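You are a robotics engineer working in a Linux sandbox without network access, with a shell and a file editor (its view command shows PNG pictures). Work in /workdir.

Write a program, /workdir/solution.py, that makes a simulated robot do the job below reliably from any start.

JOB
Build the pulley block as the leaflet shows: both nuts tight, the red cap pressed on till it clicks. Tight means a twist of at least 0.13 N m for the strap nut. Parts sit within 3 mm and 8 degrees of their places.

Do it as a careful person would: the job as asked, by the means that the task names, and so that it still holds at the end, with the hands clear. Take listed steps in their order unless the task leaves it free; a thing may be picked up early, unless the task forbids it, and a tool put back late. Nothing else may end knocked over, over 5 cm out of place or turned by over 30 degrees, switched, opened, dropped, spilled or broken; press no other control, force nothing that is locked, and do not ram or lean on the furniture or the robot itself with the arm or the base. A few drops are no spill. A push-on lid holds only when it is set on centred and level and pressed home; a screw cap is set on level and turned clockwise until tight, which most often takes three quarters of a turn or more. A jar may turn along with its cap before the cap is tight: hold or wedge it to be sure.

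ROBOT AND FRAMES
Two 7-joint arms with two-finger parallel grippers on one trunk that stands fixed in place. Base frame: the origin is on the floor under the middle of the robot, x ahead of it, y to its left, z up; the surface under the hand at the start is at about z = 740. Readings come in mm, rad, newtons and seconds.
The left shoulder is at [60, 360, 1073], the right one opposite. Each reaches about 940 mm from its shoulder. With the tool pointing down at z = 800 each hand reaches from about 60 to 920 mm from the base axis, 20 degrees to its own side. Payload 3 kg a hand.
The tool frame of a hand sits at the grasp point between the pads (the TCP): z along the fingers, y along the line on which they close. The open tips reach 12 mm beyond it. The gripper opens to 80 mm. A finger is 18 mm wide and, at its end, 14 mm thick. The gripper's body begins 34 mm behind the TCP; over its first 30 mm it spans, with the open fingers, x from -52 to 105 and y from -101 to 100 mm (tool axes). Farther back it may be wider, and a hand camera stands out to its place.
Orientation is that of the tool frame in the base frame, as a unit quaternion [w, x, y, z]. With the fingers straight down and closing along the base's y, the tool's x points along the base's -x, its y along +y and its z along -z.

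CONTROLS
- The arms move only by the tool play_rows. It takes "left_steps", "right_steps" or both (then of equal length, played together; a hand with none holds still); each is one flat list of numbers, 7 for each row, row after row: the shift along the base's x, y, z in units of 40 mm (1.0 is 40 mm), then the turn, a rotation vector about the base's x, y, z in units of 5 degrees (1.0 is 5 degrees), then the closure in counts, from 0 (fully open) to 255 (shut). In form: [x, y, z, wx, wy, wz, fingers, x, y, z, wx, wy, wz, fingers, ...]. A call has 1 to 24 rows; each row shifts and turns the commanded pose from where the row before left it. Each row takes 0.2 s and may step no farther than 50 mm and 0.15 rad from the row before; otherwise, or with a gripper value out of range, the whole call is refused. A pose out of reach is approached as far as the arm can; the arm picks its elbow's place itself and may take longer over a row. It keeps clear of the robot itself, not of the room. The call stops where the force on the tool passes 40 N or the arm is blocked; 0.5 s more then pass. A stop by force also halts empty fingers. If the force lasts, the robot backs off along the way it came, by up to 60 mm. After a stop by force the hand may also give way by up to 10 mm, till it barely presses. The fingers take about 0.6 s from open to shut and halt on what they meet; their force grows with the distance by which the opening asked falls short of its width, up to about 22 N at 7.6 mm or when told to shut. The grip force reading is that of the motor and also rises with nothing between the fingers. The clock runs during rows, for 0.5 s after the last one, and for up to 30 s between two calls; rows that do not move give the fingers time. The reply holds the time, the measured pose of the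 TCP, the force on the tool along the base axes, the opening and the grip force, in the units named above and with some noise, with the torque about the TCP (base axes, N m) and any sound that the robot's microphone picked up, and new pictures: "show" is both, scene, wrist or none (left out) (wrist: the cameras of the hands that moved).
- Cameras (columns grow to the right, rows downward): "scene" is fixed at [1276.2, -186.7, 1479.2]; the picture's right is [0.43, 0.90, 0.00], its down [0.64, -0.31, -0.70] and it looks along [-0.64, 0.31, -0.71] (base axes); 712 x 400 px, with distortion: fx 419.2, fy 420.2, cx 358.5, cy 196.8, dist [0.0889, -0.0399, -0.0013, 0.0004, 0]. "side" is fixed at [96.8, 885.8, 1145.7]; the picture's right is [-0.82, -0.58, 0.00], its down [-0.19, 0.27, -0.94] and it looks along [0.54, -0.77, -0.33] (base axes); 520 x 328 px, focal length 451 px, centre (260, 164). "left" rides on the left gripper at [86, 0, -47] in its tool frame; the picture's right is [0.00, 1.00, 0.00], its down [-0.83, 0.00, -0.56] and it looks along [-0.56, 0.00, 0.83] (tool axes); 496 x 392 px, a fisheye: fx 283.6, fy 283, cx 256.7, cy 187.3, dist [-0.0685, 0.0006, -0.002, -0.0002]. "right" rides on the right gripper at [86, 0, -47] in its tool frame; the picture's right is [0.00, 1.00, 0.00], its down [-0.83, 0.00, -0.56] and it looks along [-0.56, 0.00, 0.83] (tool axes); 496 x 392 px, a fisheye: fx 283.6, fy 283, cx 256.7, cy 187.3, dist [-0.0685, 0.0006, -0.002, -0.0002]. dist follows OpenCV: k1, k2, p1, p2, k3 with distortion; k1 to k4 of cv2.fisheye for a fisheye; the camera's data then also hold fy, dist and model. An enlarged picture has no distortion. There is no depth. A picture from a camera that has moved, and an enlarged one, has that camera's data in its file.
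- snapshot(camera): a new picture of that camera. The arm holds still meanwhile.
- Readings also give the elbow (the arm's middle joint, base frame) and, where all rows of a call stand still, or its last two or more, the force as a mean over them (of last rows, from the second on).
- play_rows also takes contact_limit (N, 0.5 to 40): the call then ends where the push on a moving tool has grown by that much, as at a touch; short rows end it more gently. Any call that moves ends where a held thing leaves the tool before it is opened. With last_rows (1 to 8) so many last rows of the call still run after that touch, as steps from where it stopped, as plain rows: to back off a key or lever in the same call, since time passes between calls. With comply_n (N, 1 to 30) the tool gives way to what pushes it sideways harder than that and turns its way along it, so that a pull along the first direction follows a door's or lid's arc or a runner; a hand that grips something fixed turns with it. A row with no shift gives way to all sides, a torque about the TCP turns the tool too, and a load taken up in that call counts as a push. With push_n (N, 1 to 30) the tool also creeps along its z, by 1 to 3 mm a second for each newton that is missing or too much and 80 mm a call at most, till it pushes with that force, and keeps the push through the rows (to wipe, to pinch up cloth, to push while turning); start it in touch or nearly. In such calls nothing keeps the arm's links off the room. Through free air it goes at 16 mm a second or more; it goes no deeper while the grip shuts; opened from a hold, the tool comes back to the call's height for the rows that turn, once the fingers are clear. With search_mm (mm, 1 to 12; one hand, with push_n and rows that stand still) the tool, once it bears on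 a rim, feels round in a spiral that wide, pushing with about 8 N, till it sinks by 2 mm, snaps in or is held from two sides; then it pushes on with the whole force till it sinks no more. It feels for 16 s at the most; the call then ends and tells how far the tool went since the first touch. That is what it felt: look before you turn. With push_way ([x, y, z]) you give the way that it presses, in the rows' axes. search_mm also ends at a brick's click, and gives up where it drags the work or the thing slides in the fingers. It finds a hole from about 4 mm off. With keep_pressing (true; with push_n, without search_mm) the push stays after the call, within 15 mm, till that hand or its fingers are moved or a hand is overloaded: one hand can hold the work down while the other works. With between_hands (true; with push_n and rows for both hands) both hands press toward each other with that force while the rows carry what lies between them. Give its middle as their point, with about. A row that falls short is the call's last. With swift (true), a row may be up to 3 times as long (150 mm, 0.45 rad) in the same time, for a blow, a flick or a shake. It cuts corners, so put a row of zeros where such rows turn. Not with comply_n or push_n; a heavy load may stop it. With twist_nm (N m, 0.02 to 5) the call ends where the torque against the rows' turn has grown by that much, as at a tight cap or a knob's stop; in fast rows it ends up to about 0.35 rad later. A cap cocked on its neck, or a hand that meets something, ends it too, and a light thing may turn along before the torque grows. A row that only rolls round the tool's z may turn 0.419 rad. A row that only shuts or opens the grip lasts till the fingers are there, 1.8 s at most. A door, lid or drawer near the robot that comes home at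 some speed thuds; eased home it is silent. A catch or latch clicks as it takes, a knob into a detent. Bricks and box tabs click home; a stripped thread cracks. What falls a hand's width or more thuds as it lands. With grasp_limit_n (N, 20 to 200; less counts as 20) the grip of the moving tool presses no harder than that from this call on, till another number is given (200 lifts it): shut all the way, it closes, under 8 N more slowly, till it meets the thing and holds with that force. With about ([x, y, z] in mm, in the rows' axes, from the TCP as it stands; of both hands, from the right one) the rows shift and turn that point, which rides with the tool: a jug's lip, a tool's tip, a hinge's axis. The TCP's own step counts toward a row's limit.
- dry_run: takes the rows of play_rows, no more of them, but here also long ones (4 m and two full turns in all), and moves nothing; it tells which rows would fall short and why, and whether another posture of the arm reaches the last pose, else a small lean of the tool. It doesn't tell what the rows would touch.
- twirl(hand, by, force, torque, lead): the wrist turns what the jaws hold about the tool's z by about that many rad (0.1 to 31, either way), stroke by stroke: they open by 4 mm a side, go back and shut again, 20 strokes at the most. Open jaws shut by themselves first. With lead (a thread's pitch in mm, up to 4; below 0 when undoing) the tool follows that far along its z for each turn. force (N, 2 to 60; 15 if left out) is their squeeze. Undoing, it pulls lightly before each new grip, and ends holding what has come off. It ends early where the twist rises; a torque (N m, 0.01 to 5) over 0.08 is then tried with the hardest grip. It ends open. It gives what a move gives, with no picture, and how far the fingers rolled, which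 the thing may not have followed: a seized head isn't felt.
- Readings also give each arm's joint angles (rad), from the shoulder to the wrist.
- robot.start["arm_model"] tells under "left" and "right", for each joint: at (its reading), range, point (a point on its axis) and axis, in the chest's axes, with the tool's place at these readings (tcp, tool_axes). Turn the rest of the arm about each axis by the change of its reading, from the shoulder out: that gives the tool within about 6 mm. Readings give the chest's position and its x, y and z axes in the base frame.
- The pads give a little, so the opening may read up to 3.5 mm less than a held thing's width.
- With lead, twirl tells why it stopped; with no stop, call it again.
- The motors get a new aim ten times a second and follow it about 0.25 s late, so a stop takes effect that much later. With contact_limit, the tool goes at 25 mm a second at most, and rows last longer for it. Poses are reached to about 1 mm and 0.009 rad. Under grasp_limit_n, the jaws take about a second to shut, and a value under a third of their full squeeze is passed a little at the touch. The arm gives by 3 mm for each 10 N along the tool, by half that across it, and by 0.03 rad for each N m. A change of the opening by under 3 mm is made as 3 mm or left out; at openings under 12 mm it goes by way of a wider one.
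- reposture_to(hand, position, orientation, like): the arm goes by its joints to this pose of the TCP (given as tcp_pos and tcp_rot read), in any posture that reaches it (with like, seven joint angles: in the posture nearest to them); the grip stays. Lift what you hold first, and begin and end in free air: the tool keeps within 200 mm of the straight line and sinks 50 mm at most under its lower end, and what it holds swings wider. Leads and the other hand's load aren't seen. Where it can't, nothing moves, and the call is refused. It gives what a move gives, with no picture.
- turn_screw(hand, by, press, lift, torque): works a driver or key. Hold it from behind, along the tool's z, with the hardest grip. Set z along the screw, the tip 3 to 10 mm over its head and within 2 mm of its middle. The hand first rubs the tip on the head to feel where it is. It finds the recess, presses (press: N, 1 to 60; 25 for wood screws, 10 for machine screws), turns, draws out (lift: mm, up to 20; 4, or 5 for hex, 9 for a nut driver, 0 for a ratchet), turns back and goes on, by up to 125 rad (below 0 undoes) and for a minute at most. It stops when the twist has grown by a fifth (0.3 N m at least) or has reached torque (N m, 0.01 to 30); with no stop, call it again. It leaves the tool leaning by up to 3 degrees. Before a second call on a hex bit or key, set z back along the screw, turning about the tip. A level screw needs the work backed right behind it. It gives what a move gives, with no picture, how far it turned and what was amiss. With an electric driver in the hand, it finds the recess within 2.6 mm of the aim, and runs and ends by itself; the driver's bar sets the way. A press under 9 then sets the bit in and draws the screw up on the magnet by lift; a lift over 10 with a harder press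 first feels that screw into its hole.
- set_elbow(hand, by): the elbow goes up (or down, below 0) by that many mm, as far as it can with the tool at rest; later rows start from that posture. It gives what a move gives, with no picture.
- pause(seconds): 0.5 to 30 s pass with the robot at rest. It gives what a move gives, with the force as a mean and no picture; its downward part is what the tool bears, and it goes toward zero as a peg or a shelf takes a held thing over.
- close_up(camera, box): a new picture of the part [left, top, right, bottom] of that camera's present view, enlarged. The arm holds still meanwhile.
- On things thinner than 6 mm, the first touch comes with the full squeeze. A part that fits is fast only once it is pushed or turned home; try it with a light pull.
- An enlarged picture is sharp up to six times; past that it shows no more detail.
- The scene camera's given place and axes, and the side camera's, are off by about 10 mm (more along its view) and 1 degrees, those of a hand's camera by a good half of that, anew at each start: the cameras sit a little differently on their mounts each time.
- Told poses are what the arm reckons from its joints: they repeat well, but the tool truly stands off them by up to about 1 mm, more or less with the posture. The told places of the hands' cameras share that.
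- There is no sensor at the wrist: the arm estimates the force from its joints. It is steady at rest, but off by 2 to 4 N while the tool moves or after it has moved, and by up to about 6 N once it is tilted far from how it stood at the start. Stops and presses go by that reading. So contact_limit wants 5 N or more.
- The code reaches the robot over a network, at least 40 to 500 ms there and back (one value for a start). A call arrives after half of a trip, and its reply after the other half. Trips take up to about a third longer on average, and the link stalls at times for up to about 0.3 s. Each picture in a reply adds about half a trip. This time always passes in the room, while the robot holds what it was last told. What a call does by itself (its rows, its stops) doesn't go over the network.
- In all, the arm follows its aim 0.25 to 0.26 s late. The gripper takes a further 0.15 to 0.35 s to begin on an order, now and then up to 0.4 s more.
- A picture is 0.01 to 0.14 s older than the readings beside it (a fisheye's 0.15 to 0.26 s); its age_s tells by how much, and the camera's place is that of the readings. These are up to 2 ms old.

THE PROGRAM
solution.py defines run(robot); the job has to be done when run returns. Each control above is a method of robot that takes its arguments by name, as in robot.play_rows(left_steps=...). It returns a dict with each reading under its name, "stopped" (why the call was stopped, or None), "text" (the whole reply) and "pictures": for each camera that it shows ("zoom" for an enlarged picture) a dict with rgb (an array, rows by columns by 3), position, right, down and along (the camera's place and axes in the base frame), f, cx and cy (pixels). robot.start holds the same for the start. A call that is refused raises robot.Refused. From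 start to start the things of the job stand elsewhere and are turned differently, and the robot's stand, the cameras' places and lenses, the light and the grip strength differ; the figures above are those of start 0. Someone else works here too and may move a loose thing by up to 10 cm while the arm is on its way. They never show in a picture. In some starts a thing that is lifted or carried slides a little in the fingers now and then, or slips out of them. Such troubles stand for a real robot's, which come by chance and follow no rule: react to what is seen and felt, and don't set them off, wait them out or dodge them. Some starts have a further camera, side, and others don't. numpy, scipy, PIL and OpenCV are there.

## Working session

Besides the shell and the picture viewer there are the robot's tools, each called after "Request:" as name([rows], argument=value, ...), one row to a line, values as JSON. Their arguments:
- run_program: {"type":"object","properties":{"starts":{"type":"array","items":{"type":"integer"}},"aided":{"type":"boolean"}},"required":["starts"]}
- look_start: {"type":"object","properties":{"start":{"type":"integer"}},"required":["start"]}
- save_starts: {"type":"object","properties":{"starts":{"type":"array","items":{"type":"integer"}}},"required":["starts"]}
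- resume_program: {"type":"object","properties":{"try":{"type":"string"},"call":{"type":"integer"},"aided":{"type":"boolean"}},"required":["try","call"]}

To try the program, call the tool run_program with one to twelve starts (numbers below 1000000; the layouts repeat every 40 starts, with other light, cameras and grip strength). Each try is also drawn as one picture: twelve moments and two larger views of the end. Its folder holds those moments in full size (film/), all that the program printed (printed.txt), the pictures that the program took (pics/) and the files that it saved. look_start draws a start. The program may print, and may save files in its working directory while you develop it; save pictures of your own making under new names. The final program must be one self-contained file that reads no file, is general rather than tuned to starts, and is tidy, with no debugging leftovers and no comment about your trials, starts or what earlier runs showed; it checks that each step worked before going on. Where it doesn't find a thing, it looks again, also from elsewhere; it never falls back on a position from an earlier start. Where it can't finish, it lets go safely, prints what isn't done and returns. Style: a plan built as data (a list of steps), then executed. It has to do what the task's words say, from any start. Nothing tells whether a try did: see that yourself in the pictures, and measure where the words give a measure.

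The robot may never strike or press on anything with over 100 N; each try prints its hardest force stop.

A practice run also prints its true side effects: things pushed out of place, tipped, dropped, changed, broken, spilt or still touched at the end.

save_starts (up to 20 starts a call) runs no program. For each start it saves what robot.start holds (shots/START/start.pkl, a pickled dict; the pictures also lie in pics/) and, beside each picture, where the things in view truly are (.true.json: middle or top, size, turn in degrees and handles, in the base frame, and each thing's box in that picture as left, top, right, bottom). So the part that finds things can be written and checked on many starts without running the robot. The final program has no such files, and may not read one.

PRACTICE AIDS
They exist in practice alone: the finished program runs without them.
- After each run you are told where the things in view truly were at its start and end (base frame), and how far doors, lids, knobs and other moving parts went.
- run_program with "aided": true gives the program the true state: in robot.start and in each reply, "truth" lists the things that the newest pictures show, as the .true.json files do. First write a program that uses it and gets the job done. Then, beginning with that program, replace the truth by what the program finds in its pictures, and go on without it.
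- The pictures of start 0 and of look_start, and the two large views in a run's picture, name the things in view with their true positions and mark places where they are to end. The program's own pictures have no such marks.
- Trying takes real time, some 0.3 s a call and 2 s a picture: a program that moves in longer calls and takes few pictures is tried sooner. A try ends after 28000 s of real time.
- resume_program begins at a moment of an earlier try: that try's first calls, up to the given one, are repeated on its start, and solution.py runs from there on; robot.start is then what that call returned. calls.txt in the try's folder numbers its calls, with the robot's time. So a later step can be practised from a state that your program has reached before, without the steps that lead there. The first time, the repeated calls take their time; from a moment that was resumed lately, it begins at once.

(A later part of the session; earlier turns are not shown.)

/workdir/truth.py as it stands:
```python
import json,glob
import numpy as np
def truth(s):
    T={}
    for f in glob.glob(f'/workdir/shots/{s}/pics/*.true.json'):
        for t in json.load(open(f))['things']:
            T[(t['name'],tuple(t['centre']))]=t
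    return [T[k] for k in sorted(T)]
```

```bash
cd /workdir && cat src/j_scout.py
```

```text
# ---------------------------------------------------------------- getting about and looking

SIGHT = about((0, -1, 0), 24) @ UP  # the way, in the tool frame, in which a hand camera sees clear of its fingers
ROUND_THE_BASE = [(0, 0), (-50, 0), (-70, 30), (0, 30), (70, 30), (50, 0)]
TILES = [(x, y, 0) for k, y in enumerate(range(-420, 451, 145)) for x in (-130, 15, 160)[::(-1) ** k]]
WIDE, CLOSE = (18, 28), (3, 4)  # margins aside and above


class Trouble(Exception):
    """Something keeps the job from going on."""


class Lost(Trouble):
    """A part is not where it should be; it was last at place."""

    def __init__(self, part):
        super().__init__(f"the {part.name} is not to be seen")
        self.place = part.middle


def stance(point, yaw, pitch, distance):
    R = hand_turn(yaw, pitch)
    return pose(point - R @ (CAMERA[:3, 3] + distance * SIGHT), R)


class Scout:
    """Moves the hands over the bench and finds things with their cameras."""

    def __init__(self, robot):
        self.link = Link(robot)
        self.arms = [Arm(self.link, side) for side in ("left", "right")]
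        self.bench, self.busy = None, list(self.arms)

    def clearance(self, arm, poses, margin):
        """How far each pose has to rise for the arm, and what it holds, to be clear."""
        terrain = Terrain(self.bench, self.bench.solids(), margin=margin)
        rise = terrain.lift(arm, poses, round(arm.width), round(arm.width))
        if arm.load:
            rise = np.maximum(rise, terrain.rise("fingers", carry(arm.load.pose, arm.load.shape.skin), poses))
        return rise

    def cleared(self, arm, poses):
        poses = np.array([arm.nearest(T, FOLDED + 60, EASY) for T in poses])
        return shifted(poses, np.maximum(self.clearance(arm, poses, (10, 14)), 0)[:, None] * UP)

    def check_hold(self, arm, stopped=None):
        if arm.load and (arm.width < 8 or "left the tool" in (stopped or "")):
            part, arm.load = arm.held(), None
            raise Lost(part)

    def way(self, arm, target, margin):
        """Rows that go up, across and down, no higher than the things on the way ask for."""
        path = np.array([arm.aim, *arm.between(arm.aim, target, 9 if arm.load else 14, 2.5)])
        level = path[:, 2, 3] + self.clearance(arm, path, margin)
        level[[0, -1]] = np.maximum(level, path[:, 2, 3])[[0, -1]]
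        count = np.arange(len(path))
        level = (level - 8 * np.maximum(np.abs(count[:, None] - count) - 1, 0)).max(1)
        level = np.minimum(np.maximum.accumulate(level), np.maximum.accumulate(level[::-1])[::-1])
        path[:, 2, 3] = level
        up = arm.between(arm.aim, path[0], 20) if level[0] > arm.aim[2, 3] + 1 else []
        down = [path[-1], *arm.between(path[-1], target, 25)] if level[-1] > target[2, 3] + 1 else []
        return [*up, *path[:-1:3], path[-1], *down]

    def route(self, arm, target, margin=WIDE):
        """Goes to a pose clear of the things on the bench; False if the arm does not get there."""
        for _ in range(3):
            stopped = arm.follow(self.way(arm, target, margin))
            self.check_hold(arm, stopped)
            if stopped:
                self.check_hold(arm, arm.move(shifted(arm.aim, 40 * UP)))
            elif arm.wound:
                self.check_hold(arm, arm.follow(self.way(arm, arm.home, WIDE)))
                self.check_hold(arm, arm.move(shifted(arm.aim, (arm.home - arm.aim)[2, 3] * UP)))
                arm.unwind()
            else:
                break
            margin = WIDE
        return arm.at(target)

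    def park(self, but=None):
        for arm in self.busy:
            if arm is not but and not any(self.route(arm, arm.home) for _ in range(2)):
                raise Trouble(f"the {arm.side} arm does not get out of the way")
        self.busy = [but] if but else []

    def travel(self, arm, target):
        self.park(but=arm)
        return self.route(arm, target)

    def nearer(self, point):
        return min(self.arms, key=lambda arm: np.linalg.norm(point - arm.shoulder))

    def view(self, arm, tool, point, radius):
        self.travel(arm, self.cleared(arm, [tool])[0])
        return arm.look(point, radius)

    def vantage(self, arm, tools, shape, T, screens, enough):
        """Goes to the first of these poses from which enough of a shape is seen, or else to the best."""
        shares = []
        for tool in (tools := self.cleared(arm, tools)):
            shares.append(arm.sees(tool, shape, T, screens) - (abs(arm.winding(tool)) > 160))
            if shares[-1] > enough:
                break
        self.travel(arm, tools[np.argmax(shares)])

    def watch(self, arm, part, screens, first=(), turn=0, radius=None):
        """A close view of a part, if possible from the poses first; turn asks for one from another side."""
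        facing = heading(part.middle - arm.shoulder) + turn
        others = [stance(part.middle, facing + yaw, pitch, 150) for pitch in (0, -24) for yaw in (0, -45, 45, -90, 90)]
        self.vantage(arm, [*first, *others], part.shape, part.pose, screens, 0.78)
        return arm.look(part.middle, radius or part.shape.radius + 14)

    def locate_mat(self):
        views = [View(self.link.robot.start["pictures"][arm.side]) for arm in self.arms]
        for pitch in (15, 30, None):
            mat, fill = find_mat(views)
            if fill > 0.35:
                self.bench = Bench(mat)
                return
            for arm in self.arms if pitch else ():
                arm.move(pose((500, 220 * arm.sign, 1060), hand_turn(0, pitch)))
                views.append(View(self.link.call("snapshot", camera=arm.side)["pictures"][arm.side]))
        raise Trouble("the mat is not to be seen")

    def calibrate(self, arm):
        """Finds the base, and how the arm's camera sits on its mount; returns the views that it took."""
        for distance, radius, reach in ((170, 92, 26), (220, 125, 50)):
            point = carry(self.bench.base, 45 * UP)
            facing = heading(point - arm.shoulder)
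            views = [self.view(arm, stance(point, facing + yaw, pitch, distance), point, radius)
                     for yaw, pitch in ROUND_THE_BASE]
            fit = fit_mount(views, STAND, self.bench.base, reach)
            for view in views:
                view.forget()
            if fit.support > 0.42:
                arm.mount = fit.mount
                self.bench = Bench(levelled(fit.pose @ inverse(QUARTER), MAT_TOP))
                return views
        raise Trouble("the base is not to be seen in its jig")

    def survey(self, points, yaw, views=()):
        """Looks at the table round these points, then more closely at what it cannot make out."""
        bench, views = self.bench, list(views)
        for arm in sorted(self.arms, key=lambda arm: arm not in self.busy):
            views += [self.view(arm, stance(point, yaw, 10, 230), point, 98) for point in points if self.nearer(point) is arm]
        for place in recognise(views, bench)[:8]:
            if bench.missing() and not bench.taken(place):
                blob = Part("nut", pose(place - NUT.middle))
                recognise([self.watch(self.nearer(place), blob, bench.around(place, 15), turn=yaw, radius=55)], bench, close=True)

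    def take_bearings(self):
        self.locate_mat()
        views = [view for arm in self.arms for view in self.calibrate(arm)[::3]]
        self.survey(carry(self.bench.mat, TILES), 0, views)

    def search_near(self, place):
        place = np.array([*place[:2], MAT_TOP])
        for offsets, yaw in (([(0, 0, 0)], 0), (list(itertools.product((-70, 70), (-70, 70), (0,))), 0), ([(0, 0, 0)], 70)):
            if self.bench.missing():
                self.survey(place + offsets, yaw)

    def search_for(self, name):
        for yaw in (65, -65, 0):
            if not self.bench.named(name):
                self.survey(carry(self.bench.mat, TILES), yaw)

    def examine(self, arm, part, first=()):
        """Corrects the pose of a loose part by a close look, and by looks from other sides if that leaves doubt."""
        bench, spread, found = self.bench, [2, 2, 2.5, 3, 3, 5], []
        screens = bench.around(part.middle, part.shape.radius, part)
        for turn in (0, 70, -70):
            view = self.watch(arm, part, screens, () if turn else first, turn)
            seen = match(view, part.name, [part.pose], 5, spread, arm.hider(screens))
            if seen.score < 0.68 or part.tilt > 5:
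                guesses = resting_poses(part.kind, part.middle, float(bench.floor(part.middle)), leaning=True)
                seen = surest([seen, match(view, part.name, guesses, 12, spread, arm.hider(screens), tries=3)])
            found.append(grounded(view, seen, bench, 3))
            if not 0.25 < surest(found).score < 0.6:
                break
        if surest(found).score < 0.45:
            bench.loose.remove(part)
            bench.gone.append(part)
            raise Lost(part)
        part.pose, part.score = surest(found).pose, 1.0

    def still_there(self, arm, part):
        view = arm.look(part.middle, part.shape.radius + 8)
        hidden = arm.hider(self.bench.around(part.middle, part.shape.radius, part))
        return align(view, part.shape, [part.pose], 2.5, [1, 1, 1.5, 2, 2, 2], hidden).support > 0.3
```

```bash
cd /workdir && cat src/k_builder.py; cat dev/tracer.py
```

```text
# ---------------------------------------------------------------- building

TOUCH = 7.0  # N
MOST_PRESS = 33.0  # N
TIGHT = 0.2  # N m
PITCH = 1.0


def last_step(name):
    return [step for step in PLAN if step.name == name][-1]


class Handler(Scout):
    """Takes parts up, carries them and lets them go."""
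    errand = None  # the move for which a part was last taken up

    def choose(self, plan, parts):
        """The move that plan chooses for one of the parts, once the arm that makes it has had a close look."""
        move, looked = plan(parts), []
        if not move:
            for part in parts:
                self.examine(self.nearer(part.middle), part)
            move = plan(parts)
        while move and (move.arm, move.part) not in looked:
            looked.append((move.arm, move.part))
            self.examine(move.arm, move.part, [shifted(move.pick, 85 * UP)])
            move = plan([move.part]) or plan(parts)
        return move

    def take(self, move):
        """Grasps the part of a move; False where it does not come between the pads."""
        arm, part, grip, above = move.arm, move.part, move.grip, shifted(move.pick, 22 * UP)
        self.park(but=arm)
        arm.grip(grip.opening)
        if self.route(arm, above, CLOSE) and (part.failures or part.threaded or self.still_there(arm, part)):
            arm.trim(above)
            arm.move(move.pick, stride=4, contact_limit=TOUCH)
        if arm.at(move.pick):
            arm.grip(0)
            if grip.width - 5 < arm.width < grip.width + 2:
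                arm.load, self.errand = Part(part.name, inverse(arm.tool) @ move.frame), move
                self.bench.loose.remove(part)
                return True
            arm.grip(grip.opening)
        self.bench.shunned.append(move.pick)
        part.failures += 1
        return False

    def fetch(self, move):
        """Takes up a loose part; where that fails, it sees at once what has become of it."""
        if self.take(move):
            return True
        self.examine(move.arm, move.part, [shifted(move.pick, 85 * UP)])
        return False

    def let_go(self, arm):
        arm.load = None
        arm.grip(arm.width + 10)

    def put_down(self, move):
        arm = move.arm
        put = move.put @ inverse(move.pick) @ move.frame @ inverse(arm.load.pose)
        if not any(self.travel(arm, shifted(put, 18 * UP)) for _ in range(2)):
            if np.linalg.norm((arm.tool - put)[:3, 3]) > 40:
                raise Trouble(f"the {move.part.name} cannot be laid down")
        self.check_hold(arm, arm.move(put, stride=4, contact_limit=TOUCH))
        self.let_go(arm)
        self.bench.loose.append(move.outcome())

    def put_back(self):
        self.put_down(replace(self.errand, put=self.errand.pick, goal=self.errand.frame))

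    def in_hand(self, move, step):
        """A planner for the part as the hand holds it now."""
        arm, part = move.arm, move.arm.held()
        return Planner(self.arms, self.bench, part, step, [(arm, move.grip, arm.tool[None], part.pose[None], np.zeros(1))])

    def set_aside(self, move, step):
        self.bench.shunned.append(move.pick)
        if relay := self.in_hand(move, step).relay():
            self.put_down(relay)
        else:
            self.put_back()

    def move_off(self, part):
        """Lays a part down on a free spot of the mat."""
        move = self.choose(lambda _: Planner(self.arms, self.bench, part, last_step(part.name)).relay(), [part])
        part.failures += not move
        part.weighed = part.failures > 1
        if move and self.fetch(move):
            self.put_down(move)

    def measure_load(self, arm):
        """Finds the held part between the pads, where it may have slid, tipped or turned."""
        part, pads = arm.held(), carry(arm.tool, PAD_DEPTH * UP)
        view = arm.look(part.middle, part.shape.radius + 8)
        spins = (0,) if part.kind.round or part.kind.flat else range(-18, 19, 6)
        guesses = [pose(pads, about(arm.tool[:3, 1], tip)) @ shifted(part.pose, -pads) @ pose(turn=about(UP, spin))
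                   for tip in range(-27, 28, 9) for spin in spins]
        fit = locate(view, part.kind, guesses, 6, [0.7, 0.7, 2, 3, 3, 2], arm.hider([]), tries=3)
        if fit.support > 0.38:
            arm.load.pose = inverse(arm.tool) @ fit.pose
        return fit.support > 0.38

    def measure_pins(self, arm):
        """Finds the base, which has some play in the jig, by its pins. The centre pin alone does not show its turn."""
        bench = self.bench
        view = arm.look(carry(bench.base, (PIN_TOP - 18) * UP), 58)
        screens = bench.stack(bench.built)[3:] + [(arm.load.shape, arm.held().pose)]
        yaws = (0,) if last_step("nut") in bench.built else range(-6, 7, 2)
        guesses = [bench.base @ pose(turn=about(UP, yaw)) for yaw in yaws]
        fit = align(view, PINS, guesses, 5, [2, 2, 0.6, 0.1, 0.1, 2], arm.hider(screens))
        if fit.support > 0.15:
            bench.base = levelled(fit.pose, fit.pose[2, 3])
        return fit.support > 0.15

    def bring(self, move, step):
        """Carries the held part over its pin and down it, as far as the hand can follow; False if it won't go on."""
        arm, bench = move.arm, self.bench
        for attempt in range(3):
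            put = move.goal @ inverse(arm.load.pose)
            across = unit(put[:3, 1] * [1, 1, 0])
            hovers = [shifted(put, (PIN_TOP + height - step.seat) * UP + aside * across)
                      for aside in np.roll((0, 60, -60), attempt) for height in (40, 60)]
            self.vantage(arm, hovers, TIPS, bench.base, [], 0.8)
            if not self.measure_load(arm) or not self.measure_pins(arm):
                continue
            move = self.in_hand(move, step).direct(near=True)
            if not move:
                return False
            over = shifted(move.goal @ inverse(arm.load.pose), (PIN_TOP + 3 - step.seat) * UP)
            if not self.route(arm, shifted(over, 8 * UP), CLOSE):
                return False
            self.check_hold(arm, arm.move(over))
            arm.trim(over)
            stopped = arm.move(shifted(move.put, 0.4 * UP), stride=4, contact_limit=TOUCH)
            self.check_hold(arm, stopped)
            height = arm.held().pose[2, 3] - bench.base[2, 3]
            perched = stopped and step.name == "sheave" and height > step.seat + 4
            if height < PIN_TOP - 4.5 and not perched:
                return True
            self.check_hold(arm, arm.move(over))
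        return False

    def lead_home(self, part, step):
        """Takes a part that sits wrong on its pin and leads it to its place; returns the arm that tried."""
        move = Planner(self.arms, self.bench, part, step).direct(near=True)
        if not move:
            raise Trouble(f"the {step.name} sits wrong and cannot be reached")
        arm = move.arm
        self.bench.loose.append(part)
        if not self.take(move):
            self.bench.loose.remove(part)
            return arm
        level = shifted(move.put, (move.pick - move.put)[2, 3] * UP)
        arm.follow(arm.between(arm.aim, level, 2, 2) + arm.between(level, move.put, 2), contact_limit=TOUCH)
        return arm


class Builder(Handler):
    """Carries out the steps and checks them."""

    def thread(self, arm):
        self.let_go(arm)
        return True

    def screw(self, arm):
        """Twirls the nut till the twist has risen in two calls running."""
        arm.play([arm.aim] * 8, push_n=4)
        arm.load, risen = None, False
        for by in (6.3, 20, 20, 20, 20, 6.3, 6.3):
            reply = self.link.call("twirl", hand=arm.side, by=by, force=15, torque=TIGHT, lead=PITCH)
            arm.aim, arm.opening = arm.tool, arm.width
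            before, risen = risen, "twist" in (reply["stopped"] or "")
            if before and risen and abs(reply["fingers rolled"]) < 1.5:
                return True
        return False

    def press(self, arm):
        """Presses the cap on as it is held and, if that is not enough, with the shut fingertips."""
        self.link.sounds.clear()
        self.push(arm)
        self.let_go(arm)
        if not self.snapped():
            over = pose(carry(self.bench.base, (PIN_TOP + 40) * UP), arm.aim[:3, :3])
            arm.move(over)
            arm.grip(0)
            arm.move(shifted(over, -25 * UP), stride=4, contact_limit=TOUCH)
            self.push(arm)
        return self.snapped()

    def push(self, arm):
        """Presses down in small steps, giving way to the side, till a snap is heard."""
        rest = arm.reading("force") * [1, 1, 0]
        for _ in range(12):
            force = arm.reading("force") - rest
            if self.snapped() or force[2] > MOST_PRESS or arm.play([shifted(arm.aim, [*0.1 * force[:2], -2])] * 2)["stopped"]:
                break
        arm.move(arm.tool)

    def snapped(self):
        return any("snap" in sound or "click" in sound for sound in self.link.sounds)

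    def inspect(self, arm, step):
        """The step's part as it sits on its pin; one that seems to sit wrong is looked at from another side too."""
        bench, kind, found = self.bench, KINDS[step.name], []
        place, screens = bench.base @ step.place, bench.stack(other for other in bench.built if other != step)[1:]
        guesses = [shifted(place, rise * UP) for rise in np.arange(0, PIN_TOP - step.seat - 2, 3)]
        turns = () if kind.round else itertools.product(*((range(-12, 13, 3), (0,)) if kind.flat else (range(-36, 37, 6), (0, 5))))
        guesses += [place @ pose(turn=about(UP, yaw) @ about((0, 1, 0), droop)) for yaw, droop in turns]
        for turn in (0, 70, -70):
            first = [] if turn else [shifted(arm.aim, max(place[2, 3] + 90 - arm.aim[2, 3], 0) * UP)]
            view = self.watch(arm, Part(step.name, place), screens, first, turn, kind.shape.radius + 22)
            found.append(match(view, step.name, guesses, 2, [0.7, 0.7, 2, 3, 3, 4], arm.hider(screens), tries=3))
            part = max(found, key=lambda part: part.score + 0.1 * self.sits(part, step))
            if part.score > 0.3 and (turn or self.sits(part, step)):
                return replace(part, threaded=True)
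        raise Lost(Part(step.name, place))

    def sits(self, part, step):
        off = inverse(self.bench.base @ step.place) @ part.pose
        return off[2, 3] < 4.5 and part.tilt < 10 and (part.kind.round or abs(heading(off[:3, 0])) < 4.5)

    def finish(self, arm, step):
        """Does the step's action with the part on its pin, and again after leading it home if it sits wrong."""
        done = step.action == "thread"
        for tries_left in (3, 2, 1, 0):
            if arm.load:
                done |= getattr(self, step.action)(arm)
            part = self.inspect(arm, step)
            if done and self.sits(part, step):
                return
            if tries_left:
                arm = self.lead_home(part, step)
        raise Trouble(f"the {step.name} does not sit right")

    def fit(self, move, step):
        """Fits the part that was taken up for this move; False if it had to be laid down again."""
        try:
            if not self.bring(move, step):
                self.set_aside(move, step)
                return False
        except Lost as lost:
            # A part that slips out over its pin may have gone down it.
            if np.linalg.norm((lost.place - carry(move.goal, move.part.shape.middle))[:2]) > 12:
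                raise
        self.finish(move.arm, step)
        return True

    def shut_in(self, part):
        """Whether the growing block would shut this part in before its turn."""
        if part.weighed or np.linalg.norm(part.middle - self.bench.base[:3, 3]) > 170:
            return False
        part.weighed = not Planner(self.arms, self.bench, part, last_step(part.name)).threatened()
        return not part.weighed

    def make_room(self, parts):
        """Moves off the nearest neighbour of parts that cannot be taken."""
        gaps = {other: min(gap_between(part, other) for part in parts) + 30 * other.failures
                for other in self.bench.loose if other not in parts}
        if min(gaps.values(), default=np.inf) > 55:
            raise Trouble(f"the {parts[0].name} cannot be taken where it lies")
        self.move_off(min(gaps, key=gaps.get))

    def advance(self, step):
        """Makes one move toward a step; True once the step is done."""
        bench = self.bench
        if part := next(filter(self.shut_in, bench.loose), None):
            self.move_off(part)
            return False
        self.search_for(step.name)
        if not (parts := bench.named(step.name)):
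            raise Trouble(f"no {step.name} is to be found")
        move = self.choose(lambda some: next_move(self.arms, bench, some, step), parts)
        if not move:
            self.make_room(parts)
        elif self.fetch(move):
            if move.final:
                return self.fit(move, step)
            self.put_down(move)
        return False

    def carry_out(self, step):
        for _ in range(14):
            try:
                if self.advance(step):
                    self.bench.built.append(step)
                    return
            except Lost as lost:
                self.search_near(lost.place)
        raise Trouble(f"the {step.name} could not be fitted")

    def square_up(self):
        """Tightening turns the block as far as the jig allows, so it is taken by its top cheek and turned back."""
        bench, step, arm = self.bench, last_step("cheek"), self.busy[0]
        for tries_left in (3, 2, 1, 0):
            cheek = self.inspect(arm, step)
            bench.base, cheek.pose = bench.jig, levelled(cheek.pose, MAT_TOP + step.seat)
            place = bench.base @ step.place
            if np.linalg.norm((cheek.pose - place)[:2, 3]) < 1.5 and turn_between(cheek.pose, place) < 1.2:
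                return
            if tries_left:
                arm = self.lead_home(cheek, step)
                self.let_go(arm)
        raise Trouble("the block stays a little askew in its jig")

    def withdraw(self):
        """Lays down what is still held and takes the hands away."""
        with contextlib.suppress(Trouble, self.link.robot.Refused):
            if any(arm.load for arm in self.arms):
                self.put_back()
        with contextlib.suppress(Trouble, self.link.robot.Refused):
            if self.bench:
                self.park()


def run(robot):
    builder = Builder(robot)
    try:
        builder.take_bearings()
        for step in PLAN:
            builder.carry_out(step)
        builder.square_up()
        print("The pulley block is built.")
    except (Trouble, robot.Refused) as trouble:
        left = [f"{step.action} the {step.name}" for step in PLAN[len(builder.bench.built) if builder.bench else 0:]]
        print(f"Stopped: {trouble}. Not done: {', '.join([*left, 'square the block in its jig'])}.")
    builder.withdraw()
"""Dev wrapper: logs what the kit does."""
import kit, pickle, sys, time, traceback, numpy as np, cv2, resource
from kit import *
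from dv import draw, sheet
from plan1 import desc, text
NAMES={id(k.shape):n for n,k in KINDS.items()}|{id(getattr(kit,n)):n for n in('PINS','TIPS','FOOT','JIG','MAT','STAND')}
LOG=open('trace.txt','w'); REC=open('fits.pkl','wb'); S=dict(link=None,calls=0,pics=0,ims=[],ctx='',b=None,step='')
def log(*a):
    t=S['link'].readings.get('time_s',0) if S['link'] else 0
    print('%4d %6.1f'%(S['calls'],t),*a,file=LOG,flush=True)
def f(v,n=1): return '['+' '.join('%.*f'%(n,x) for x in np.ravel(v))+']'
def wrap_(owner,name,after=None,before=None,ctx=None):
    real=getattr(owner,name)
    def w(*a,**k):
        old=S['ctx']
        if ctx: S['ctx']=ctx
        pre=before(*a,**k) if before else None
        try: r=real(*a,**k)
        except Lost as e:
            if ctx or name=='check_hold': log('LOST in',name,f(e.place,0))
            raise
        finally: S['ctx']=old
        if after: after(r,pre,*a,**k)
        return r
    setattr(owner,name,w)
real_call=Link.call
def call(self,control,**a):
    S['link']=self; r=real_call(self,control,**a); S['calls']+=1
    if control=='close_up': S['pics']+=1; r['pictures']['zoom']['n']=S['pics']
    side=a.get('hand') or ('left' if 'left_steps' in a else 'right' if 'right_steps' in a else None)
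    opts={k:v for k,v in a.items() if not k.endswith('steps') and k!='hand'}
    if side and (opts or r.get('stopped') or r.get('heard') or 'out of reach' in r['text'] or S['ctx']=='press'):
        log('   ',control,side[0],opts,'tcp',f(r[side+'_tcp_pos']),'F',f(r[side+'_force']),'w',r[side+'_width'],'STOP:'+r['stopped'][:150] if r.get('stopped') else '','HEARD:%s'%r['heard'] if r.get('heard') else '','rolled %s'%r['fingers rolled'] if 'fingers rolled' in r else '','OUT OF REACH' if 'out of reach' in r['text'] else '')
    if side and 'out of reach' in r['text'] and control!='reposture_to': i=r['text'].find('out of reach'); log('      ',r['text'][i+45:].split('\n')[0][:140])
    if side and (np.abs(np.array(r[side+'_joint angles'])[[0,2]]).sum()>3.4 or r[side+'_joint angles'][3]<0.6 or 'out of reach' in r['text']): log('       JOINTS',side,f(r[side+'_joint angles'],2),f(r[side+'_tcp_pos'],0))
    return r
Link.call=call
real_view=View.__init__
def vinit(self,p,*a): real_view(self,p,*a); self.n=p.get('n')
View.__init__=vinit
real_occ=kit.occluder
def occ(solids,tool=None,width=0.0):
    h=real_occ(solids,tool,width); h.args=([(NAMES[id(s)],T) for s,T in solids],tool,width); return h
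kit.occluder=occ
def vdict(v): return {k:x for k,x in v.__dict__.items() if k not in('rgb','slopes','layers')}
def a_align(r,_,view,shape,guesses,reach,spread,hidden=None,tries=1):
    if S['ctx'] in('','survey'): return
    n=NAMES[id(shape)]; g=guesses[0]
    pickle.dump(dict(ctx=S['ctx'],step=S['step'],view=vdict(view),shape=n,guesses=guesses,reach=reach,spread=spread,hidden=hidden and hidden.args,pose=r.pose,support=r.support),REC); REC.flush()
    log('     fit',S['ctx'],n,'pic',view.n,'sup %.2f'%r.support,'d',f(carry(r.pose,shape.middle)-carry(g,shape.middle)),'rot',f(np.degrees(rotvec(r.pose[:3,:3]@g[:3,:3].T))))
    S['ims'].append(cv2.imencode('.jpg',draw(view,shape,r.pose,hidden,size=200,text='%s %s\n%d %.2f'%(S['ctx'],n,view.n,r.support),crop=n!='PINS'))[1])
wrap_(kit,'align',a_align)
def a_ident(r,_,view,point,bench,close): pickle.dump(dict(ctx='identify',view=vdict(view),point=point,score=r.score,shape=r.name,pose=r.pose,mat=bench.mat),REC); log('     seen',r.name,'%.2f'%r.score,f(r.middle,0),'tilt %.0f'%r.tilt,'pic',view.n)
wrap_(kit,'identify',a_ident)
wrap_(kit,'fit_mount',lambda r,_,*a:log('mount sup %.2f'%r.support,f(r.pose[:3,3]),'%.1f'%heading(r.pose[:3,0]),f(r.mount[:3,3])))
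B=Builder
wrap_(B,'survey',lambda r,_,s,*a,**k:log('survey done; missing',dict(s.bench.missing()),'cpu %.0f'%time.process_time()),ctx='survey')
wrap_(B,'take_bearings',lambda r,_,s:pickle.dump(dict(ctx='bench',mat=s.bench.mat,parts=[(p.name,p.pose) for p in s.bench.loose]),REC))
wrap_(B,'examine',ctx='examine'); wrap_(B,'measure_load',ctx='load'); wrap_(B,'measure_pins',lambda r,_,s,a:log('     base',f(s.bench.base[:3,3]),'%.1f'%heading(s.bench.base[:3,0])),ctx='pins'); wrap_(B,'check_hold'); wrap_(B,'press',ctx='press')
def a_insp(r,_,s,arm,step,*a,**k):
    off=inverse(s.bench.base@step.place)@r.pose; log('  SEAT',step.name,f(off[:3,3]),'tilt %.1f yaw %.1f'%(r.tilt,heading(off[:3,0])))
wrap_(B,'inspect',a_insp,ctx='inspect')
wrap_(Arm,'grip',lambda r,_,a,o,**k:None if o else log('     shut to %.1f'%a.width))
wrap_(B,'take',lambda r,_,s,m:log('  take',text(m)+' w %.1f g %.0f'%(m.arm.width,m.arm.reading('grip_force')),'' if r else 'FAILED'))
wrap_(B,'choose',lambda r,_,s,*a:None if r else log('  NO MOVE'))
wrap_(B,'still_there',lambda r,_,*a:None if r else log('  NOT THERE'),ctx='there')
wrap_(B,'lead_home',before=lambda s,part,step:log('  LEAD HOME',step.name))
wrap_(B,'set_aside',before=lambda s,m,step:log('  SET ASIDE',step.name))
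wrap_(B,'square_up',before=lambda s:log('STEP square real %.0f'%(time.time()-T0)))
T0=time.time()
def no_twirl():
    real=B.sits
    B.screw=lambda s,arm:s.thread(arm)
    B.sits=lambda s,part,step:step.name=='nut' or real(s,part,step)
wrap_(B,'bring',lambda r,_,s,m,step:log('  bring',r,'bottom %.1f'%(m.arm.held().pose[2,3]-s.bench.base[2,3]),'lat',f((m.arm.held().pose-s.bench.base@step.place)[:2,3])))
def b_step(s,step): pickle.dump(dict(ctx='state',call=S['calls'],built=len(s.bench.built),mat=s.bench.mat,base=s.bench.base,parts=[(p.name,p.pose,p.weighed) for p in s.bench.loose],mounts=[a.mount for a in s.arms]),REC); REC.flush(); S['step']='%d %s'%(PLAN.index(step),step.name); log('STEP',S['step'],'cpu %.0f real %.0f'%(time.process_time(),time.time()-T0))
wrap_(B,'carry_out',before=b_step)
def run(robot):
    t=time.time()
    try: kit.run(robot)
    except Exception: print(traceback.format_exc()[-1500:])
    finally:
        print('at',S['step'],'calls',S['calls'],'pics',S['pics'],'cpu %.0f real %.0f MB %d'%(time.process_time(),time.time()-t,resource.getrusage(0).ru_maxrss/1024))
        for k in range(0,len(S['ims']),48): sheet([cv2.imdecode(i,1) for i in S['ims'][k:k+48]],8,'fits%d.jpg'%(k//48))
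```

```bash
cd /workdir && ls runs | tail -30; cat dev/resume.py dev/dv.py dev/ed.py; grep -n "SEAT\|STEP\|LEAD" runs/027_start12/trace.txt | head -20; tail -22 runs/027_start12/trace.txt; cat runs/027_start12/printed.txt
```

```text
023_start6
023_start8
024_start41
024_start42
024_start44
024_start45
024_start46
024_start48
024_start52
024_start71
025_start1
025_start11
025_start2
025_start22
025_start4
025_start5
025_start6
025_start9
026_start4
027_start11
027_start12
027_start26
027_start31
027_start32
027_start33
027_start36
027_start4
027_start6
027_start8
027_start9
import tracer, pickle, kit, os
from tracer import log, f
from dv import *
def builder(robot,run,step=None):
    s=int(run.split('start')[1]); path=f'/workdir/shots/{s}/start.pkl'
    old=pickle.load(open(path if os.path.exists(path) else '/workdir/shots/0/start.pkl','rb'))
    for k in('arm_model','pictures'): robot.start[k]=old[k]
    b=Builder(robot)
    for side in('left','right'): b.link.robot.start[side+'_joint angles']=old[side+'_joint angles']
    R=records(run); st=[r for r in R if r['ctx']=='state' and r['built']==step]
    if st:
        r=st[0]; b.bench=Bench(r['mat']); b.bench.base=r['base']; b.bench.built=PLAN[:step]; b.bench.loose=[Part(n,p,weighed=w) for n,p,w in r['parts']]
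        for a,m in zip(b.arms,r['mounts']): a.mount=m
    else: b.bench=bench_rec(run)
    for a in b.arms: a.opening=a.width
    return b
from kit import *
import pickle
from PIL import Image
def load(run):
    L=pickle.load(open(f'/workdir/runs/{run}/log.pkl','rb')); D={}
    for tag,r in L:
        if tag and r.get('pictures'): D.setdefault(tag,[]).append(list(r['pictures'].values())[0])
    return D
def draw(view,shape,T,hidden=None,size=None,text='',shift=(0,0),crop=True):
    _,px,_=model_edges(view,shape,T,hidden); px=px+shift
    im=view.rgb.copy(); k=1.0; o=np.zeros(2)
    if size:
        if crop and len(px):
            lo,hi=px.min(0),px.max(0); c=(lo+hi)/2; r=(hi-lo).max()*0.62+3
        else: c=view.size/2; r=view.size.max()/2
        k=size/2/r; o=c-r
        im=cv2.warpAffine(im,np.array([[k,0,-o[0]*k],[0,k,-o[1]*k]]),(size,size),flags=cv2.INTER_CUBIC)
    for p in (px-o)*k: cv2.circle(im,tuple(np.round(p*16).astype(int)),14,(255,0,255),-1,cv2.LINE_AA,4)
    im=np.ascontiguousarray(im[::-1,::-1]); 
    for i,t in enumerate(text.split('\n')): cv2.putText(im,t,(3,14+15*i),0,0.45,(255,255,0),1,cv2.LINE_AA)
    return im
def sheet(ims,cols,out='/tmp/a.png'):
    ims=list(ims)
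    while len(ims)%cols: ims.append(ims[0]*0)
    Image.fromarray(np.vstack([np.hstack(ims[i:i+cols]) for i in range(0,len(ims),cols)])).save(out)
np.set_printoptions(precision=2,suppress=True,linewidth=160)
def loadviews(run):
    out=[]
    for tag,d,T,tool,w in pickle.load(open(f'/workdir/runs/{run}/views.pkl','rb')):
        v=View.__new__(View); v.__dict__=d|{'layers':None}; out.append((tag,v,T,tool,w))
    return out
def ortho(v,c,r,n=480,ax=((-1,0,0),(0,-1,0)),grid=2,label=2):
    t=(np.arange(n)-n/2+.5)*2*r/n
    P=np.array(c,float)+t[:,None,None]*np.array(ax[0])+t[None,:,None]*np.array(ax[1])
    uv=v.project(P).astype(np.float32); im=cv2.remap(v.rgb,uv,None,cv2.INTER_CUBIC)
    im=(255*(im/255.)**0.7).astype(np.uint8); ov=im.copy()
    for g in np.arange(-(r//grid)*grid,r,grid):
        x=int(round(g/(2*r)*n+n/2-.5)); cv2.line(ov,(x,0),(x,n),(0,255,255),1); cv2.line(ov,(0,x),(n,x),(0,255,255),1)
        if round(g/grid)%label==0: cv2.putText(im,'%g'%g,(x+1,10),0,.35,(255,255,255)); cv2.putText(im,'%g'%g,(1,x-1),0,.35,(255,255,255))
    return cv2.addWeighted(im,.8,ov,.2,0)
def survey_log(run):
    L=pickle.load(open(f'/workdir/runs/{run}/log.pkl','rb'))
    M={l[1]:l[2] for l in L if l[0]=='fit'}; B={l[1]:l[3] for l in L if l[0]=='fit'}
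    cal={s:[View(l[2],M[s]) for l in L if l[0]=='cal' and l[1]==s] for s in M}
    tiles=[]
    for l in L:
        if l[0]=='tile': v=View(l[2],M[l[1]]); v.side=l[1]; v.truth=l[4]; v.tool=l[3]; tiles.append(v)
    return cal,tiles,B,M,L
def survey_data(run):
    C=pickle.load(open('/workdir/dev/cals.pkl','rb'))[run]
    L=pickle.load(open(f'/workdir/runs/{run}/log.pkl','rb'))
    tiles=[]
    for l in L:
        if l[0]=='tile': v=View(l[2],C[l[1]][0]); v.side=l[1]; v.tool=l[3]; tiles.append(v)
    a,b=C['left'][1],C['right'][1]
    mat=pose([*(a[:2,3]+b[:2,3])/2,749],about(UP,(heading(a[:3,0])+heading(b[:3,0]))/2-90))
    return tiles,mat
SHAPES={k:v.shape for k,v in KINDS.items()}
def unpickle(path):
    out=[]; f=open(path,'rb')
    while True:
        try: out.append(pickle.load(f))
        except EOFError: return out
def mkview(d,rgb=None):
    v=View.__new__(View); v.__dict__=dict(d); v.rgb=cv2.imdecode(d['png'],1) if rgb is None else rgb; v.forget(); return v
def saved(run): return [(r[0],mkview(r[1]),*r[2:]) for r in unpickle(f'/workdir/runs/{run}/views.pkl')]
def crop(view,point,r,size=200,text=''):
    c=view.project(point); R=r*view.scale(point); k=size/2/R; o=c-R
    im=cv2.warpAffine(view.rgb,np.array([[k,0,-o[0]*k],[0,k,-o[1]*k]]),(size,size),flags=cv2.INTER_CUBIC); im=np.ascontiguousarray(im[::-1,::-1])
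    for i,t in enumerate(text.split('\n')): cv2.putText(im,t,(3,14+15*i),0,0.45,(255,255,0),1,cv2.LINE_AA)
    return im
def tiles_of(run):
    import os
    if os.path.exists(f'/workdir/runs/{run}/views.pkl') and run>='024':
        R=[r for r in saved(run) if r[0]=='tile']; return [r[1] for r in R],R[0][2]
    return survey_data(run)
import glob
def pic(run,n):
    fs=sorted(glob.glob(f'/workdir/runs/{run}/pics/*_zoom.png'),key=lambda p:int(p.split('/')[-1].split('_')[0])); return np.array(Image.open(fs[n-1]).convert('RGB'))
def records(run): return unpickle(f'/workdir/runs/{run}/fits.pkl')
def view_of(run,r): return mkview(r['view'],pic(run,r['view']['n']))
def bench_rec(run):
    r=[r for r in records(run) if r['ctx']=='bench'][0]; b=Bench(r['mat']); b.loose=[Part(n,p) for n,p in r['parts']]; return b
def sub(p,old,new,count=1):
    p='/workdir/src/'+p if '/' not in p else p
    s=open(p).read(); assert s.count(old)>=1,(p,old); open(p,'w').write(s.replace(old,new,count))
def between(p,a,b,new):
    """replace from marker a up to (not including) marker b"""
    p='/workdir/src/'+p if '/' not in p else p
    s=open(p).read(); i=s.index(a); j=s.index(b,i+1) if b else len(s); open(p,'w').write(s[:i]+new+s[j:])
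68:  69  114.6 STEP 0 bush cpu 91 real 517
86:  98  200.5   SEAT bush [-0.1 0.1 0.7] tilt 0.5 yaw 0.8
87:  98  200.5 STEP 1 sheave cpu 99 real 636
100: 116  236.0   SEAT sheave [0.8 -0.2 10.5] tilt 13.5 yaw -1.1
101: 116  236.0   LEAD HOME sheave
  91  187.1      fit load bush pic 38 sup 0.82 d [-0.5 -0.2 0.5] rot [26.5 6.8 -0.0]
  92  187.1      fit pins PINS pic 39 sup 0.62 d [0.0 -0.3 -0.4] rot [0.0 0.1 5.8]
  92  187.1      base [714.7 50.0 748.6] 89.8
  95  195.2     play_rows l {'contact_limit': 7.0} tcp [714.9 49.8 812.3] F [-0.1 0.6 0.4] w 14.1    
  95  195.2   bring True bottom 50.0 lat [-0.0 -0.1]
  98  200.5      fit inspect bush pic 40 sup 0.74 d [-0.1 -0.1 0.7] rot [0.2 0.4 0.8]
  98  200.5   SEAT bush [-0.1 0.1 0.7] tilt 0.5 yaw 0.8
  98  200.5 STEP 1 sheave cpu 99 real 636
 100  204.4      fit examine sheave pic 41 sup 0.84 d [0.6 0.0 0.3] rot [0.1 0.2 -0.3]
 103  209.4      fit there sheave pic 42 sup 0.81 d [-0.3 -0.0 0.3] rot [0.1 0.2 -0.0]
 104  212.3     play_rows l {'contact_limit': 7.0} tcp [647.0 339.4 762.4] F [0.5 1.1 -0.3] w 65.2    
 105  214.2      shut to 54.1
 105  214.2   take sheave l (646 339 763 y-45 p0 r0)->(714 50 812 y-75 p0 r0) drop 40 cost 4 sh 1.2 st 509 w 54.1 g 42 
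 107  218.4      fit load sheave pic 43 sup 0.72 d [0.2 0.1 0.8] rot [26.2 6.9 -0.4]
 108  218.4      fit pins PINS pic 44 sup 0.55 d [-0.3 0.1 0.0] rot [0.1 0.1 6.2]
 108  218.4      base [714.3 50.2 748.6] 90.0
 111  226.3     play_rows l {'contact_limit': 7.0} tcp [714.8 50.2 812.1] F [0.3 0.1 -0.1] w 54.1    
 111  226.3   bring True bottom 50.7 lat [0.3 0.4]
 114  231.4      fit inspect sheave pic 45 sup 0.76 d [0.4 -0.4 10.5] rot [13.3 2.3 -0.2]
 116  236.0      fit inspect sheave pic 46 sup 0.81 d [0.5 -0.8 10.3] rot [13.3 2.5 -0.7]
 116  236.0   SEAT sheave [0.8 -0.2 10.5] tilt 13.5 yaw -1.1
 116  236.0   LEAD HOME sheave
Stopped: the sheave sits wrong and cannot be reached. Not done: thread the sheave, thread the spacer, thread the spacer, thread the cheek, thread the bush, thread the sheave, thread the small eye, thread the large eye, thread the cheek, thread the bush, thread the sheave, thread the spacer, thread the spacer, thread the cheek, thread the strap, screw the nut, screw the nut, thread the washer, press the cap, square the block in its jig.
at 1 sheave calls 117 pics 46 cpu 101 real 690 MB 188
```

```bash
cd /workdir && cat dev/plan1.py dev/mock.py; tail -45 runs/027_start32/trace.txt
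```

```text
from dv import *
import sys,time
from truth import truth
NAME={'bronze bush':'bush','black spacer':'spacer','white sheave':'sheave','teak cheek':'cheek','steel strap':'strap','small becket eye':'small eye','large head eye':'large eye'}
class R: start=pickle.load(open('/workdir/shots/0/start.pkl','rb'))
link=Link(R); arms=[Arm(link,s) for s in('left','right')]
def bench_of(s):
    T=truth(s); st=[x for x in T if 'strap' in x['name']][0]['centre']
    b=Bench(pose((st[0]-110,st[1],749)))
    try: old=[Part(n,p) for n,p in pickle.load(open(f'/workdir/dev/lay_{s}.pkl','rb'))[1]]
    except FileNotFoundError: old=[]
    for x in T:
        if x['name'] not in NAME: continue
        n=NAME[x['name']]; t=min(x['tilt'],180-x['tilt']); c=np.array(x['centre'])+[0,0,.5]
        near=[p for p in old if p.name==n and np.linalg.norm(p.middle-c)<6]
        if near and (t>3 or 'eye' in n): Rm=near[0].pose[:3,:3]
        elif n=='sheave': Rm=about(UP,90)@about((0,1,0),t)
        else: Rm=about(UP,x['yaw'])@about((0,1,0),t)
        p=Part(n,pose(c-Rm@KINDS[n].shape.middle,Rm))
        if n not in('cheek','strap'): sk=carry(p.pose,p.shape.skin); p.pose[2,3]-=(sk[:,2]-b.floor(sk)).min()
        b.loose.append(p.plain())
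    b.loose+=[p for p in old if p.name in('nut','cap','washer')]
    return b
def desc(T):
    R=T[:3,:3]; yaw=heading(R[:,1])-90; r=about(UP,-yaw)@R
    return '(%d %d %d y%d p%d r%d)'%(*T[:3,3],wrap(yaw),np.degrees(np.arctan2(r[0,2],-r[2,2])),np.degrees(np.arcsin(R[2,1])))
def text(m): return '%s %s %s->%s drop %.0f cost %.0f%s'%(m.part.name,m.arm.side[0],desc(m.pick),desc(m.put),(m.put@inverse(m.pick)@m.frame)[2,3]-m.goal[2,3],m.cost,('' if m.final else ' RELAY')+(' grip w%.0f c%.0f a%.0f'%(m.grip.width,m.grip.cost,m.grip.aside) if m.grip.cost>4.5 else '')+' sh %.1f st %.0f'%(purchase(m.grip,(inverse(m.pick)@m.frame)[None])[0],m.arm.stretch(m.pick)))
if __name__=='__main__':
  verbose='-v' in sys.argv
  for s in map(int,[a for a in sys.argv[1:] if a!='-v']):
    b=bench_of(s); t=time.time(); notes=[]
    for part in list(b.loose):
        if np.linalg.norm(part.middle-b.mat[:3,3])<170:
            pl=Planner(arms,b,part,[x for x in PLAN if x.name==part.name][-1])
            if pl.threatened():
                m=pl.relay()
                if verbose or not m or part.name!='strap' or m.cost>52: notes.append('STAGE '+(text(m) if m else 'NONE '+part.name))
                if m: b.loose.remove(part); b.loose.append(m.outcome())
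    for step in PLAN:
        for k in range(4):
            parts=[p for p in b.loose if p.name==step.name] if k==0 else [part]
            if not parts: break
            m=next_move(arms,b,parts,step)
            if m is None: notes.append('NONE %s %s'%(step.name,[((p.middle-b.mat[:3,3]).round(),round(p.tilt)) for p in parts])); b.loose.remove(parts[0]); break
            if verbose or m.cost>(24 if m.final else 45): notes.append(text(m))
            b.loose.remove(m.part)
            if m.final: break
            part=m.outcome(); b.loose.append(part)
        b.built.append(step)
    [print(s,'%.0fs'%(time.time()-t),n) for n in notes]; sys.stdout.flush()
"""Runs the builder on an ideal robot without pictures."""
from plan1 import *
import kit, random
class Mock:
    class Refused(Exception): pass
    def __init__(s):
        s.start=R.start; s.r={k:v for k,v in R.start.items() if k!='pictures'}; s.hold=0; s.n=0; s.snap=False
    def play_rows(s,left_steps=None,right_steps=None,**k):
        side='left' if left_steps else 'right'; rows=np.reshape(left_steps or right_steps,(-1,7)); s.n+=len(rows)
        assert len(rows)<=24 and (np.linalg.norm(rows[:,:3],axis=1)*40<=50).all() and (np.linalg.norm(rows[:,3:6],axis=1)*np.radians(5)<=0.15).all(),rows
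        p=np.array(s.r[side+'_tcp_pos']); q=Rotation.from_quat(np.roll(s.r[side+'_tcp_rot'],-1))
        for row in rows: p=p+row[:3]*40; q=Rotation.from_rotvec(np.radians(row[3:6]*5))*q
        w=80*(1-rows[-1,6]/255)
        s.r|={side+'_tcp_pos':p,side+'_tcp_rot':np.roll(q.as_quat(),1),side+'_width':w if w>1 else s.hold}
        return s.r|dict(stopped=None,text='',heard='snap' if s.snap else None)
    def twirl(s,**k): return s.r|{'stopped':'twist','fingers rolled':0.1,'text':''}
class B(Builder):
    wrong={}; verbose=False
    def examine(s,*a): pass
    def still_there(s,*a): return True
    def measure_load(s,a): return True
    def measure_pins(s,a): return True
    def search_for(s,n): pass
    def take(s,m):
        s.link.robot.hold=m.grip.width
        r=super().take(m)
        if s.verbose or m.part.threaded or not r: print('   take',text(m),r)
        return r
    def inspect(s,arm,step):
        off=s.wrong.pop(PLAN.index(step)+100*(step in s.bench.built),np.eye(4))
        arm.move(shifted(arm.aim,90*UP))
        return Part(step.name,s.bench.base@step.place@off,threaded=True)
    def push(s,arm):
        super().push(arm); s.link.robot.snap=not s.link.robot.snap
if __name__=='__main__':
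  for lay in map(int,sys.argv[1:]):
    b=B(Mock()); b.bench=bench_of(lay)
    b.wrong={7:pose(turn=about(UP,12)),8:pose(turn=about(UP,-20)),11:pose((1,1,14.4)),6:pose((1,1,14.4)),1:pose((1,1,14.4)),16:pose((0,0,9)),15:pose((0,0,10),about((0,1,0),5)),14:pose((0,0,10),about((0,1,0),5)),4:pose((0,0,40),about((0,1,0),5)),114:pose((1,-1,0),about(UP,5))}
    for step in PLAN:
        try: b.carry_out(step)
        except Trouble as e: print('TROUBLE',PLAN.index(step),e); b.bench.built.append(step)
    b.square_up(); b.withdraw(); print(lay,'rows',b.link.robot.n,[desc(a.tool) for a in b.arms])
 125  247.0     play_rows l {'contact_limit': 7.0} tcp [712.4 204.8 763.3] F [-0.7 -0.4 0.6] w 24.7    
 126  248.1      shut to 15.3
 126  248.1   take bush l (712 205 763 y-59 p0 r0)->(714 49 812 y-74 p0 r0) drop 39 cost 4 sh 1.2 st 592 w 15.3 g 22 
 128  251.3      fit load bush pic 50 sup 0.83 d [-0.7 0.8 0.4] rot [26.5 6.3 0.2]
 129  251.3      fit pins PINS pic 51 sup 0.60 d [-0.2 0.6 0.0] rot [0.0 0.0 6.0]
 129  251.3      base [714.6 49.8 749.0] 90.0
 132  258.0     play_rows l {'contact_limit': 7.0} tcp [715.8 49.4 812.9] F [-1.0 -0.8 0.0] w 15.3    
 132  258.0   bring True bottom 49.7 lat [0.4 0.6]
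 135  262.6      fit inspect bush pic 52 sup 0.63 d [0.1 0.6 0.8] rot [-0.3 0.0 0.2]
 135  262.6   SEAT bush [0.5 -0.1 0.8] tilt 0.3 yaw 0.2
 135  262.6 STEP 1 sheave cpu 118 real 739
 137  266.4      fit examine sheave pic 53 sup 0.78 d [0.8 0.1 0.6] rot [0.2 0.1 0.1]
 140  269.9      fit there sheave pic 54 sup 0.76 d [-0.0 -0.3 0.5] rot [0.2 0.1 -0.1]
 144  275.1     play_rows l {'contact_limit': 7.0} tcp [575.9 368.5 763.1] F [-1.3 0.0 0.6] w 65.4    
 145  276.8      shut to 54.5
 145  276.8   take sheave l (575 368 763 y-45 p0 r0)->(714 49 813 y-74 p0 r0) drop 40 cost 4 sh 1.2 st 440 w 54.5 g 22 
 146  279.3     play_rows l {} tcp [653.3 248.1 807.0] F [-0.4 0.6 0.0] w 0.0 STOP:stopped in row 9 (left hand): the held thing left the tool; the commanded pose is now the measured one   
 146  279.3 LOST in check_hold [653 248 800]
 148  281.9      seen spacer 0.41 [565 300 758] tilt 90 pic 55
 148  281.9      seen sheave 0.78 [625 291 756] tilt 0 pic 55
 148  281.9      seen spacer 0.36 [566 301 758] tilt 90 pic 55
 148  281.9 survey done; missing {} cpu 121
 150  287.4      fit examine sheave pic 56 sup 0.77 d [0.1 0.1 -0.1] rot [0.1 0.0 -0.2]
 153  290.9      fit there sheave pic 57 sup 0.73 d [0.1 -0.3 0.6] rot [0.1 0.2 0.0]
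 154  293.1     play_rows l {'contact_limit': 7.0} tcp [790.4 288.9 763.3] F [-0.2 -0.2 0.4] w 65.1    
 155  294.8      shut to 53.7
 155  294.8   take sheave l (790 289 762 y-45 p0 r0)->(714 49 813 y-74 p0 r0) drop 40 cost 4 sh 1.2 st 654 w 53.7 g 22 
 156  296.3     play_rows l {} tcp [787.1 248.0 800.0] F [-1.1 -0.2 0.0] w 25.6 STOP:stopped in row 5 (left hand): the held thing left the tool; the commanded pose is now the measured one   
 156  296.3 LOST in check_hold [788 248 793]
 158  298.7      seen sheave 0.76 [790 288 756] tilt 0 pic 58
 158  298.7 survey done; missing {} cpu 123
 160  302.4      fit examine sheave pic 59 sup 0.75 d [-0.3 -0.4 0.8] rot [0.1 0.1 -0.3]
 163  306.3      fit there sheave pic 60 sup 0.75 d [-0.2 -0.1 0.3] rot [0.1 0.2 0.0]
 167  311.6     play_rows l {'contact_limit': 7.0} tcp [790.1 287.8 763.2] F [-1.2 -0.3 0.1] w 65.4    
 168  313.3      shut to 53.8
 168  313.3   take sheave l (790 287 763 y-45 p0 r0)->(714 49 813 y-74 p0 r0) drop 40 cost 4 sh 1.2 st 654 w 53.8 g 22 
 170  316.8      fit load sheave pic 61 sup 0.66 d [-0.3 -0.1 0.4] rot [26.2 6.6 0.0]
 171  316.8      fit pins PINS pic 62 sup 0.53 d [-0.1 -0.0 0.3] rot [0.1 0.1 6.1]
 171  316.8      base [714.5 49.9 749.3] 90.1
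 174  323.3     play_rows l {'contact_limit': 7.0} tcp [715.4 50.5 814.0] F [-0.1 0.1 -0.8] w 53.7    
 174  323.3   bring True bottom 51.0 lat [0.5 0.4]
 177  327.9      fit inspect sheave pic 63 sup 0.37 d [0.6 -1.1 12.8] rot [1.1 1.3 0.5]
 179  331.9      fit inspect sheave pic 64 sup 0.60 d [0.4 -1.3 13.2] rot [10.3 9.2 0.2]
 179  331.9   SEAT sheave [-0.1 0.8 13.4] tilt 13.8 yaw -0.6
 179  331.9   LEAD HOME sheave
```

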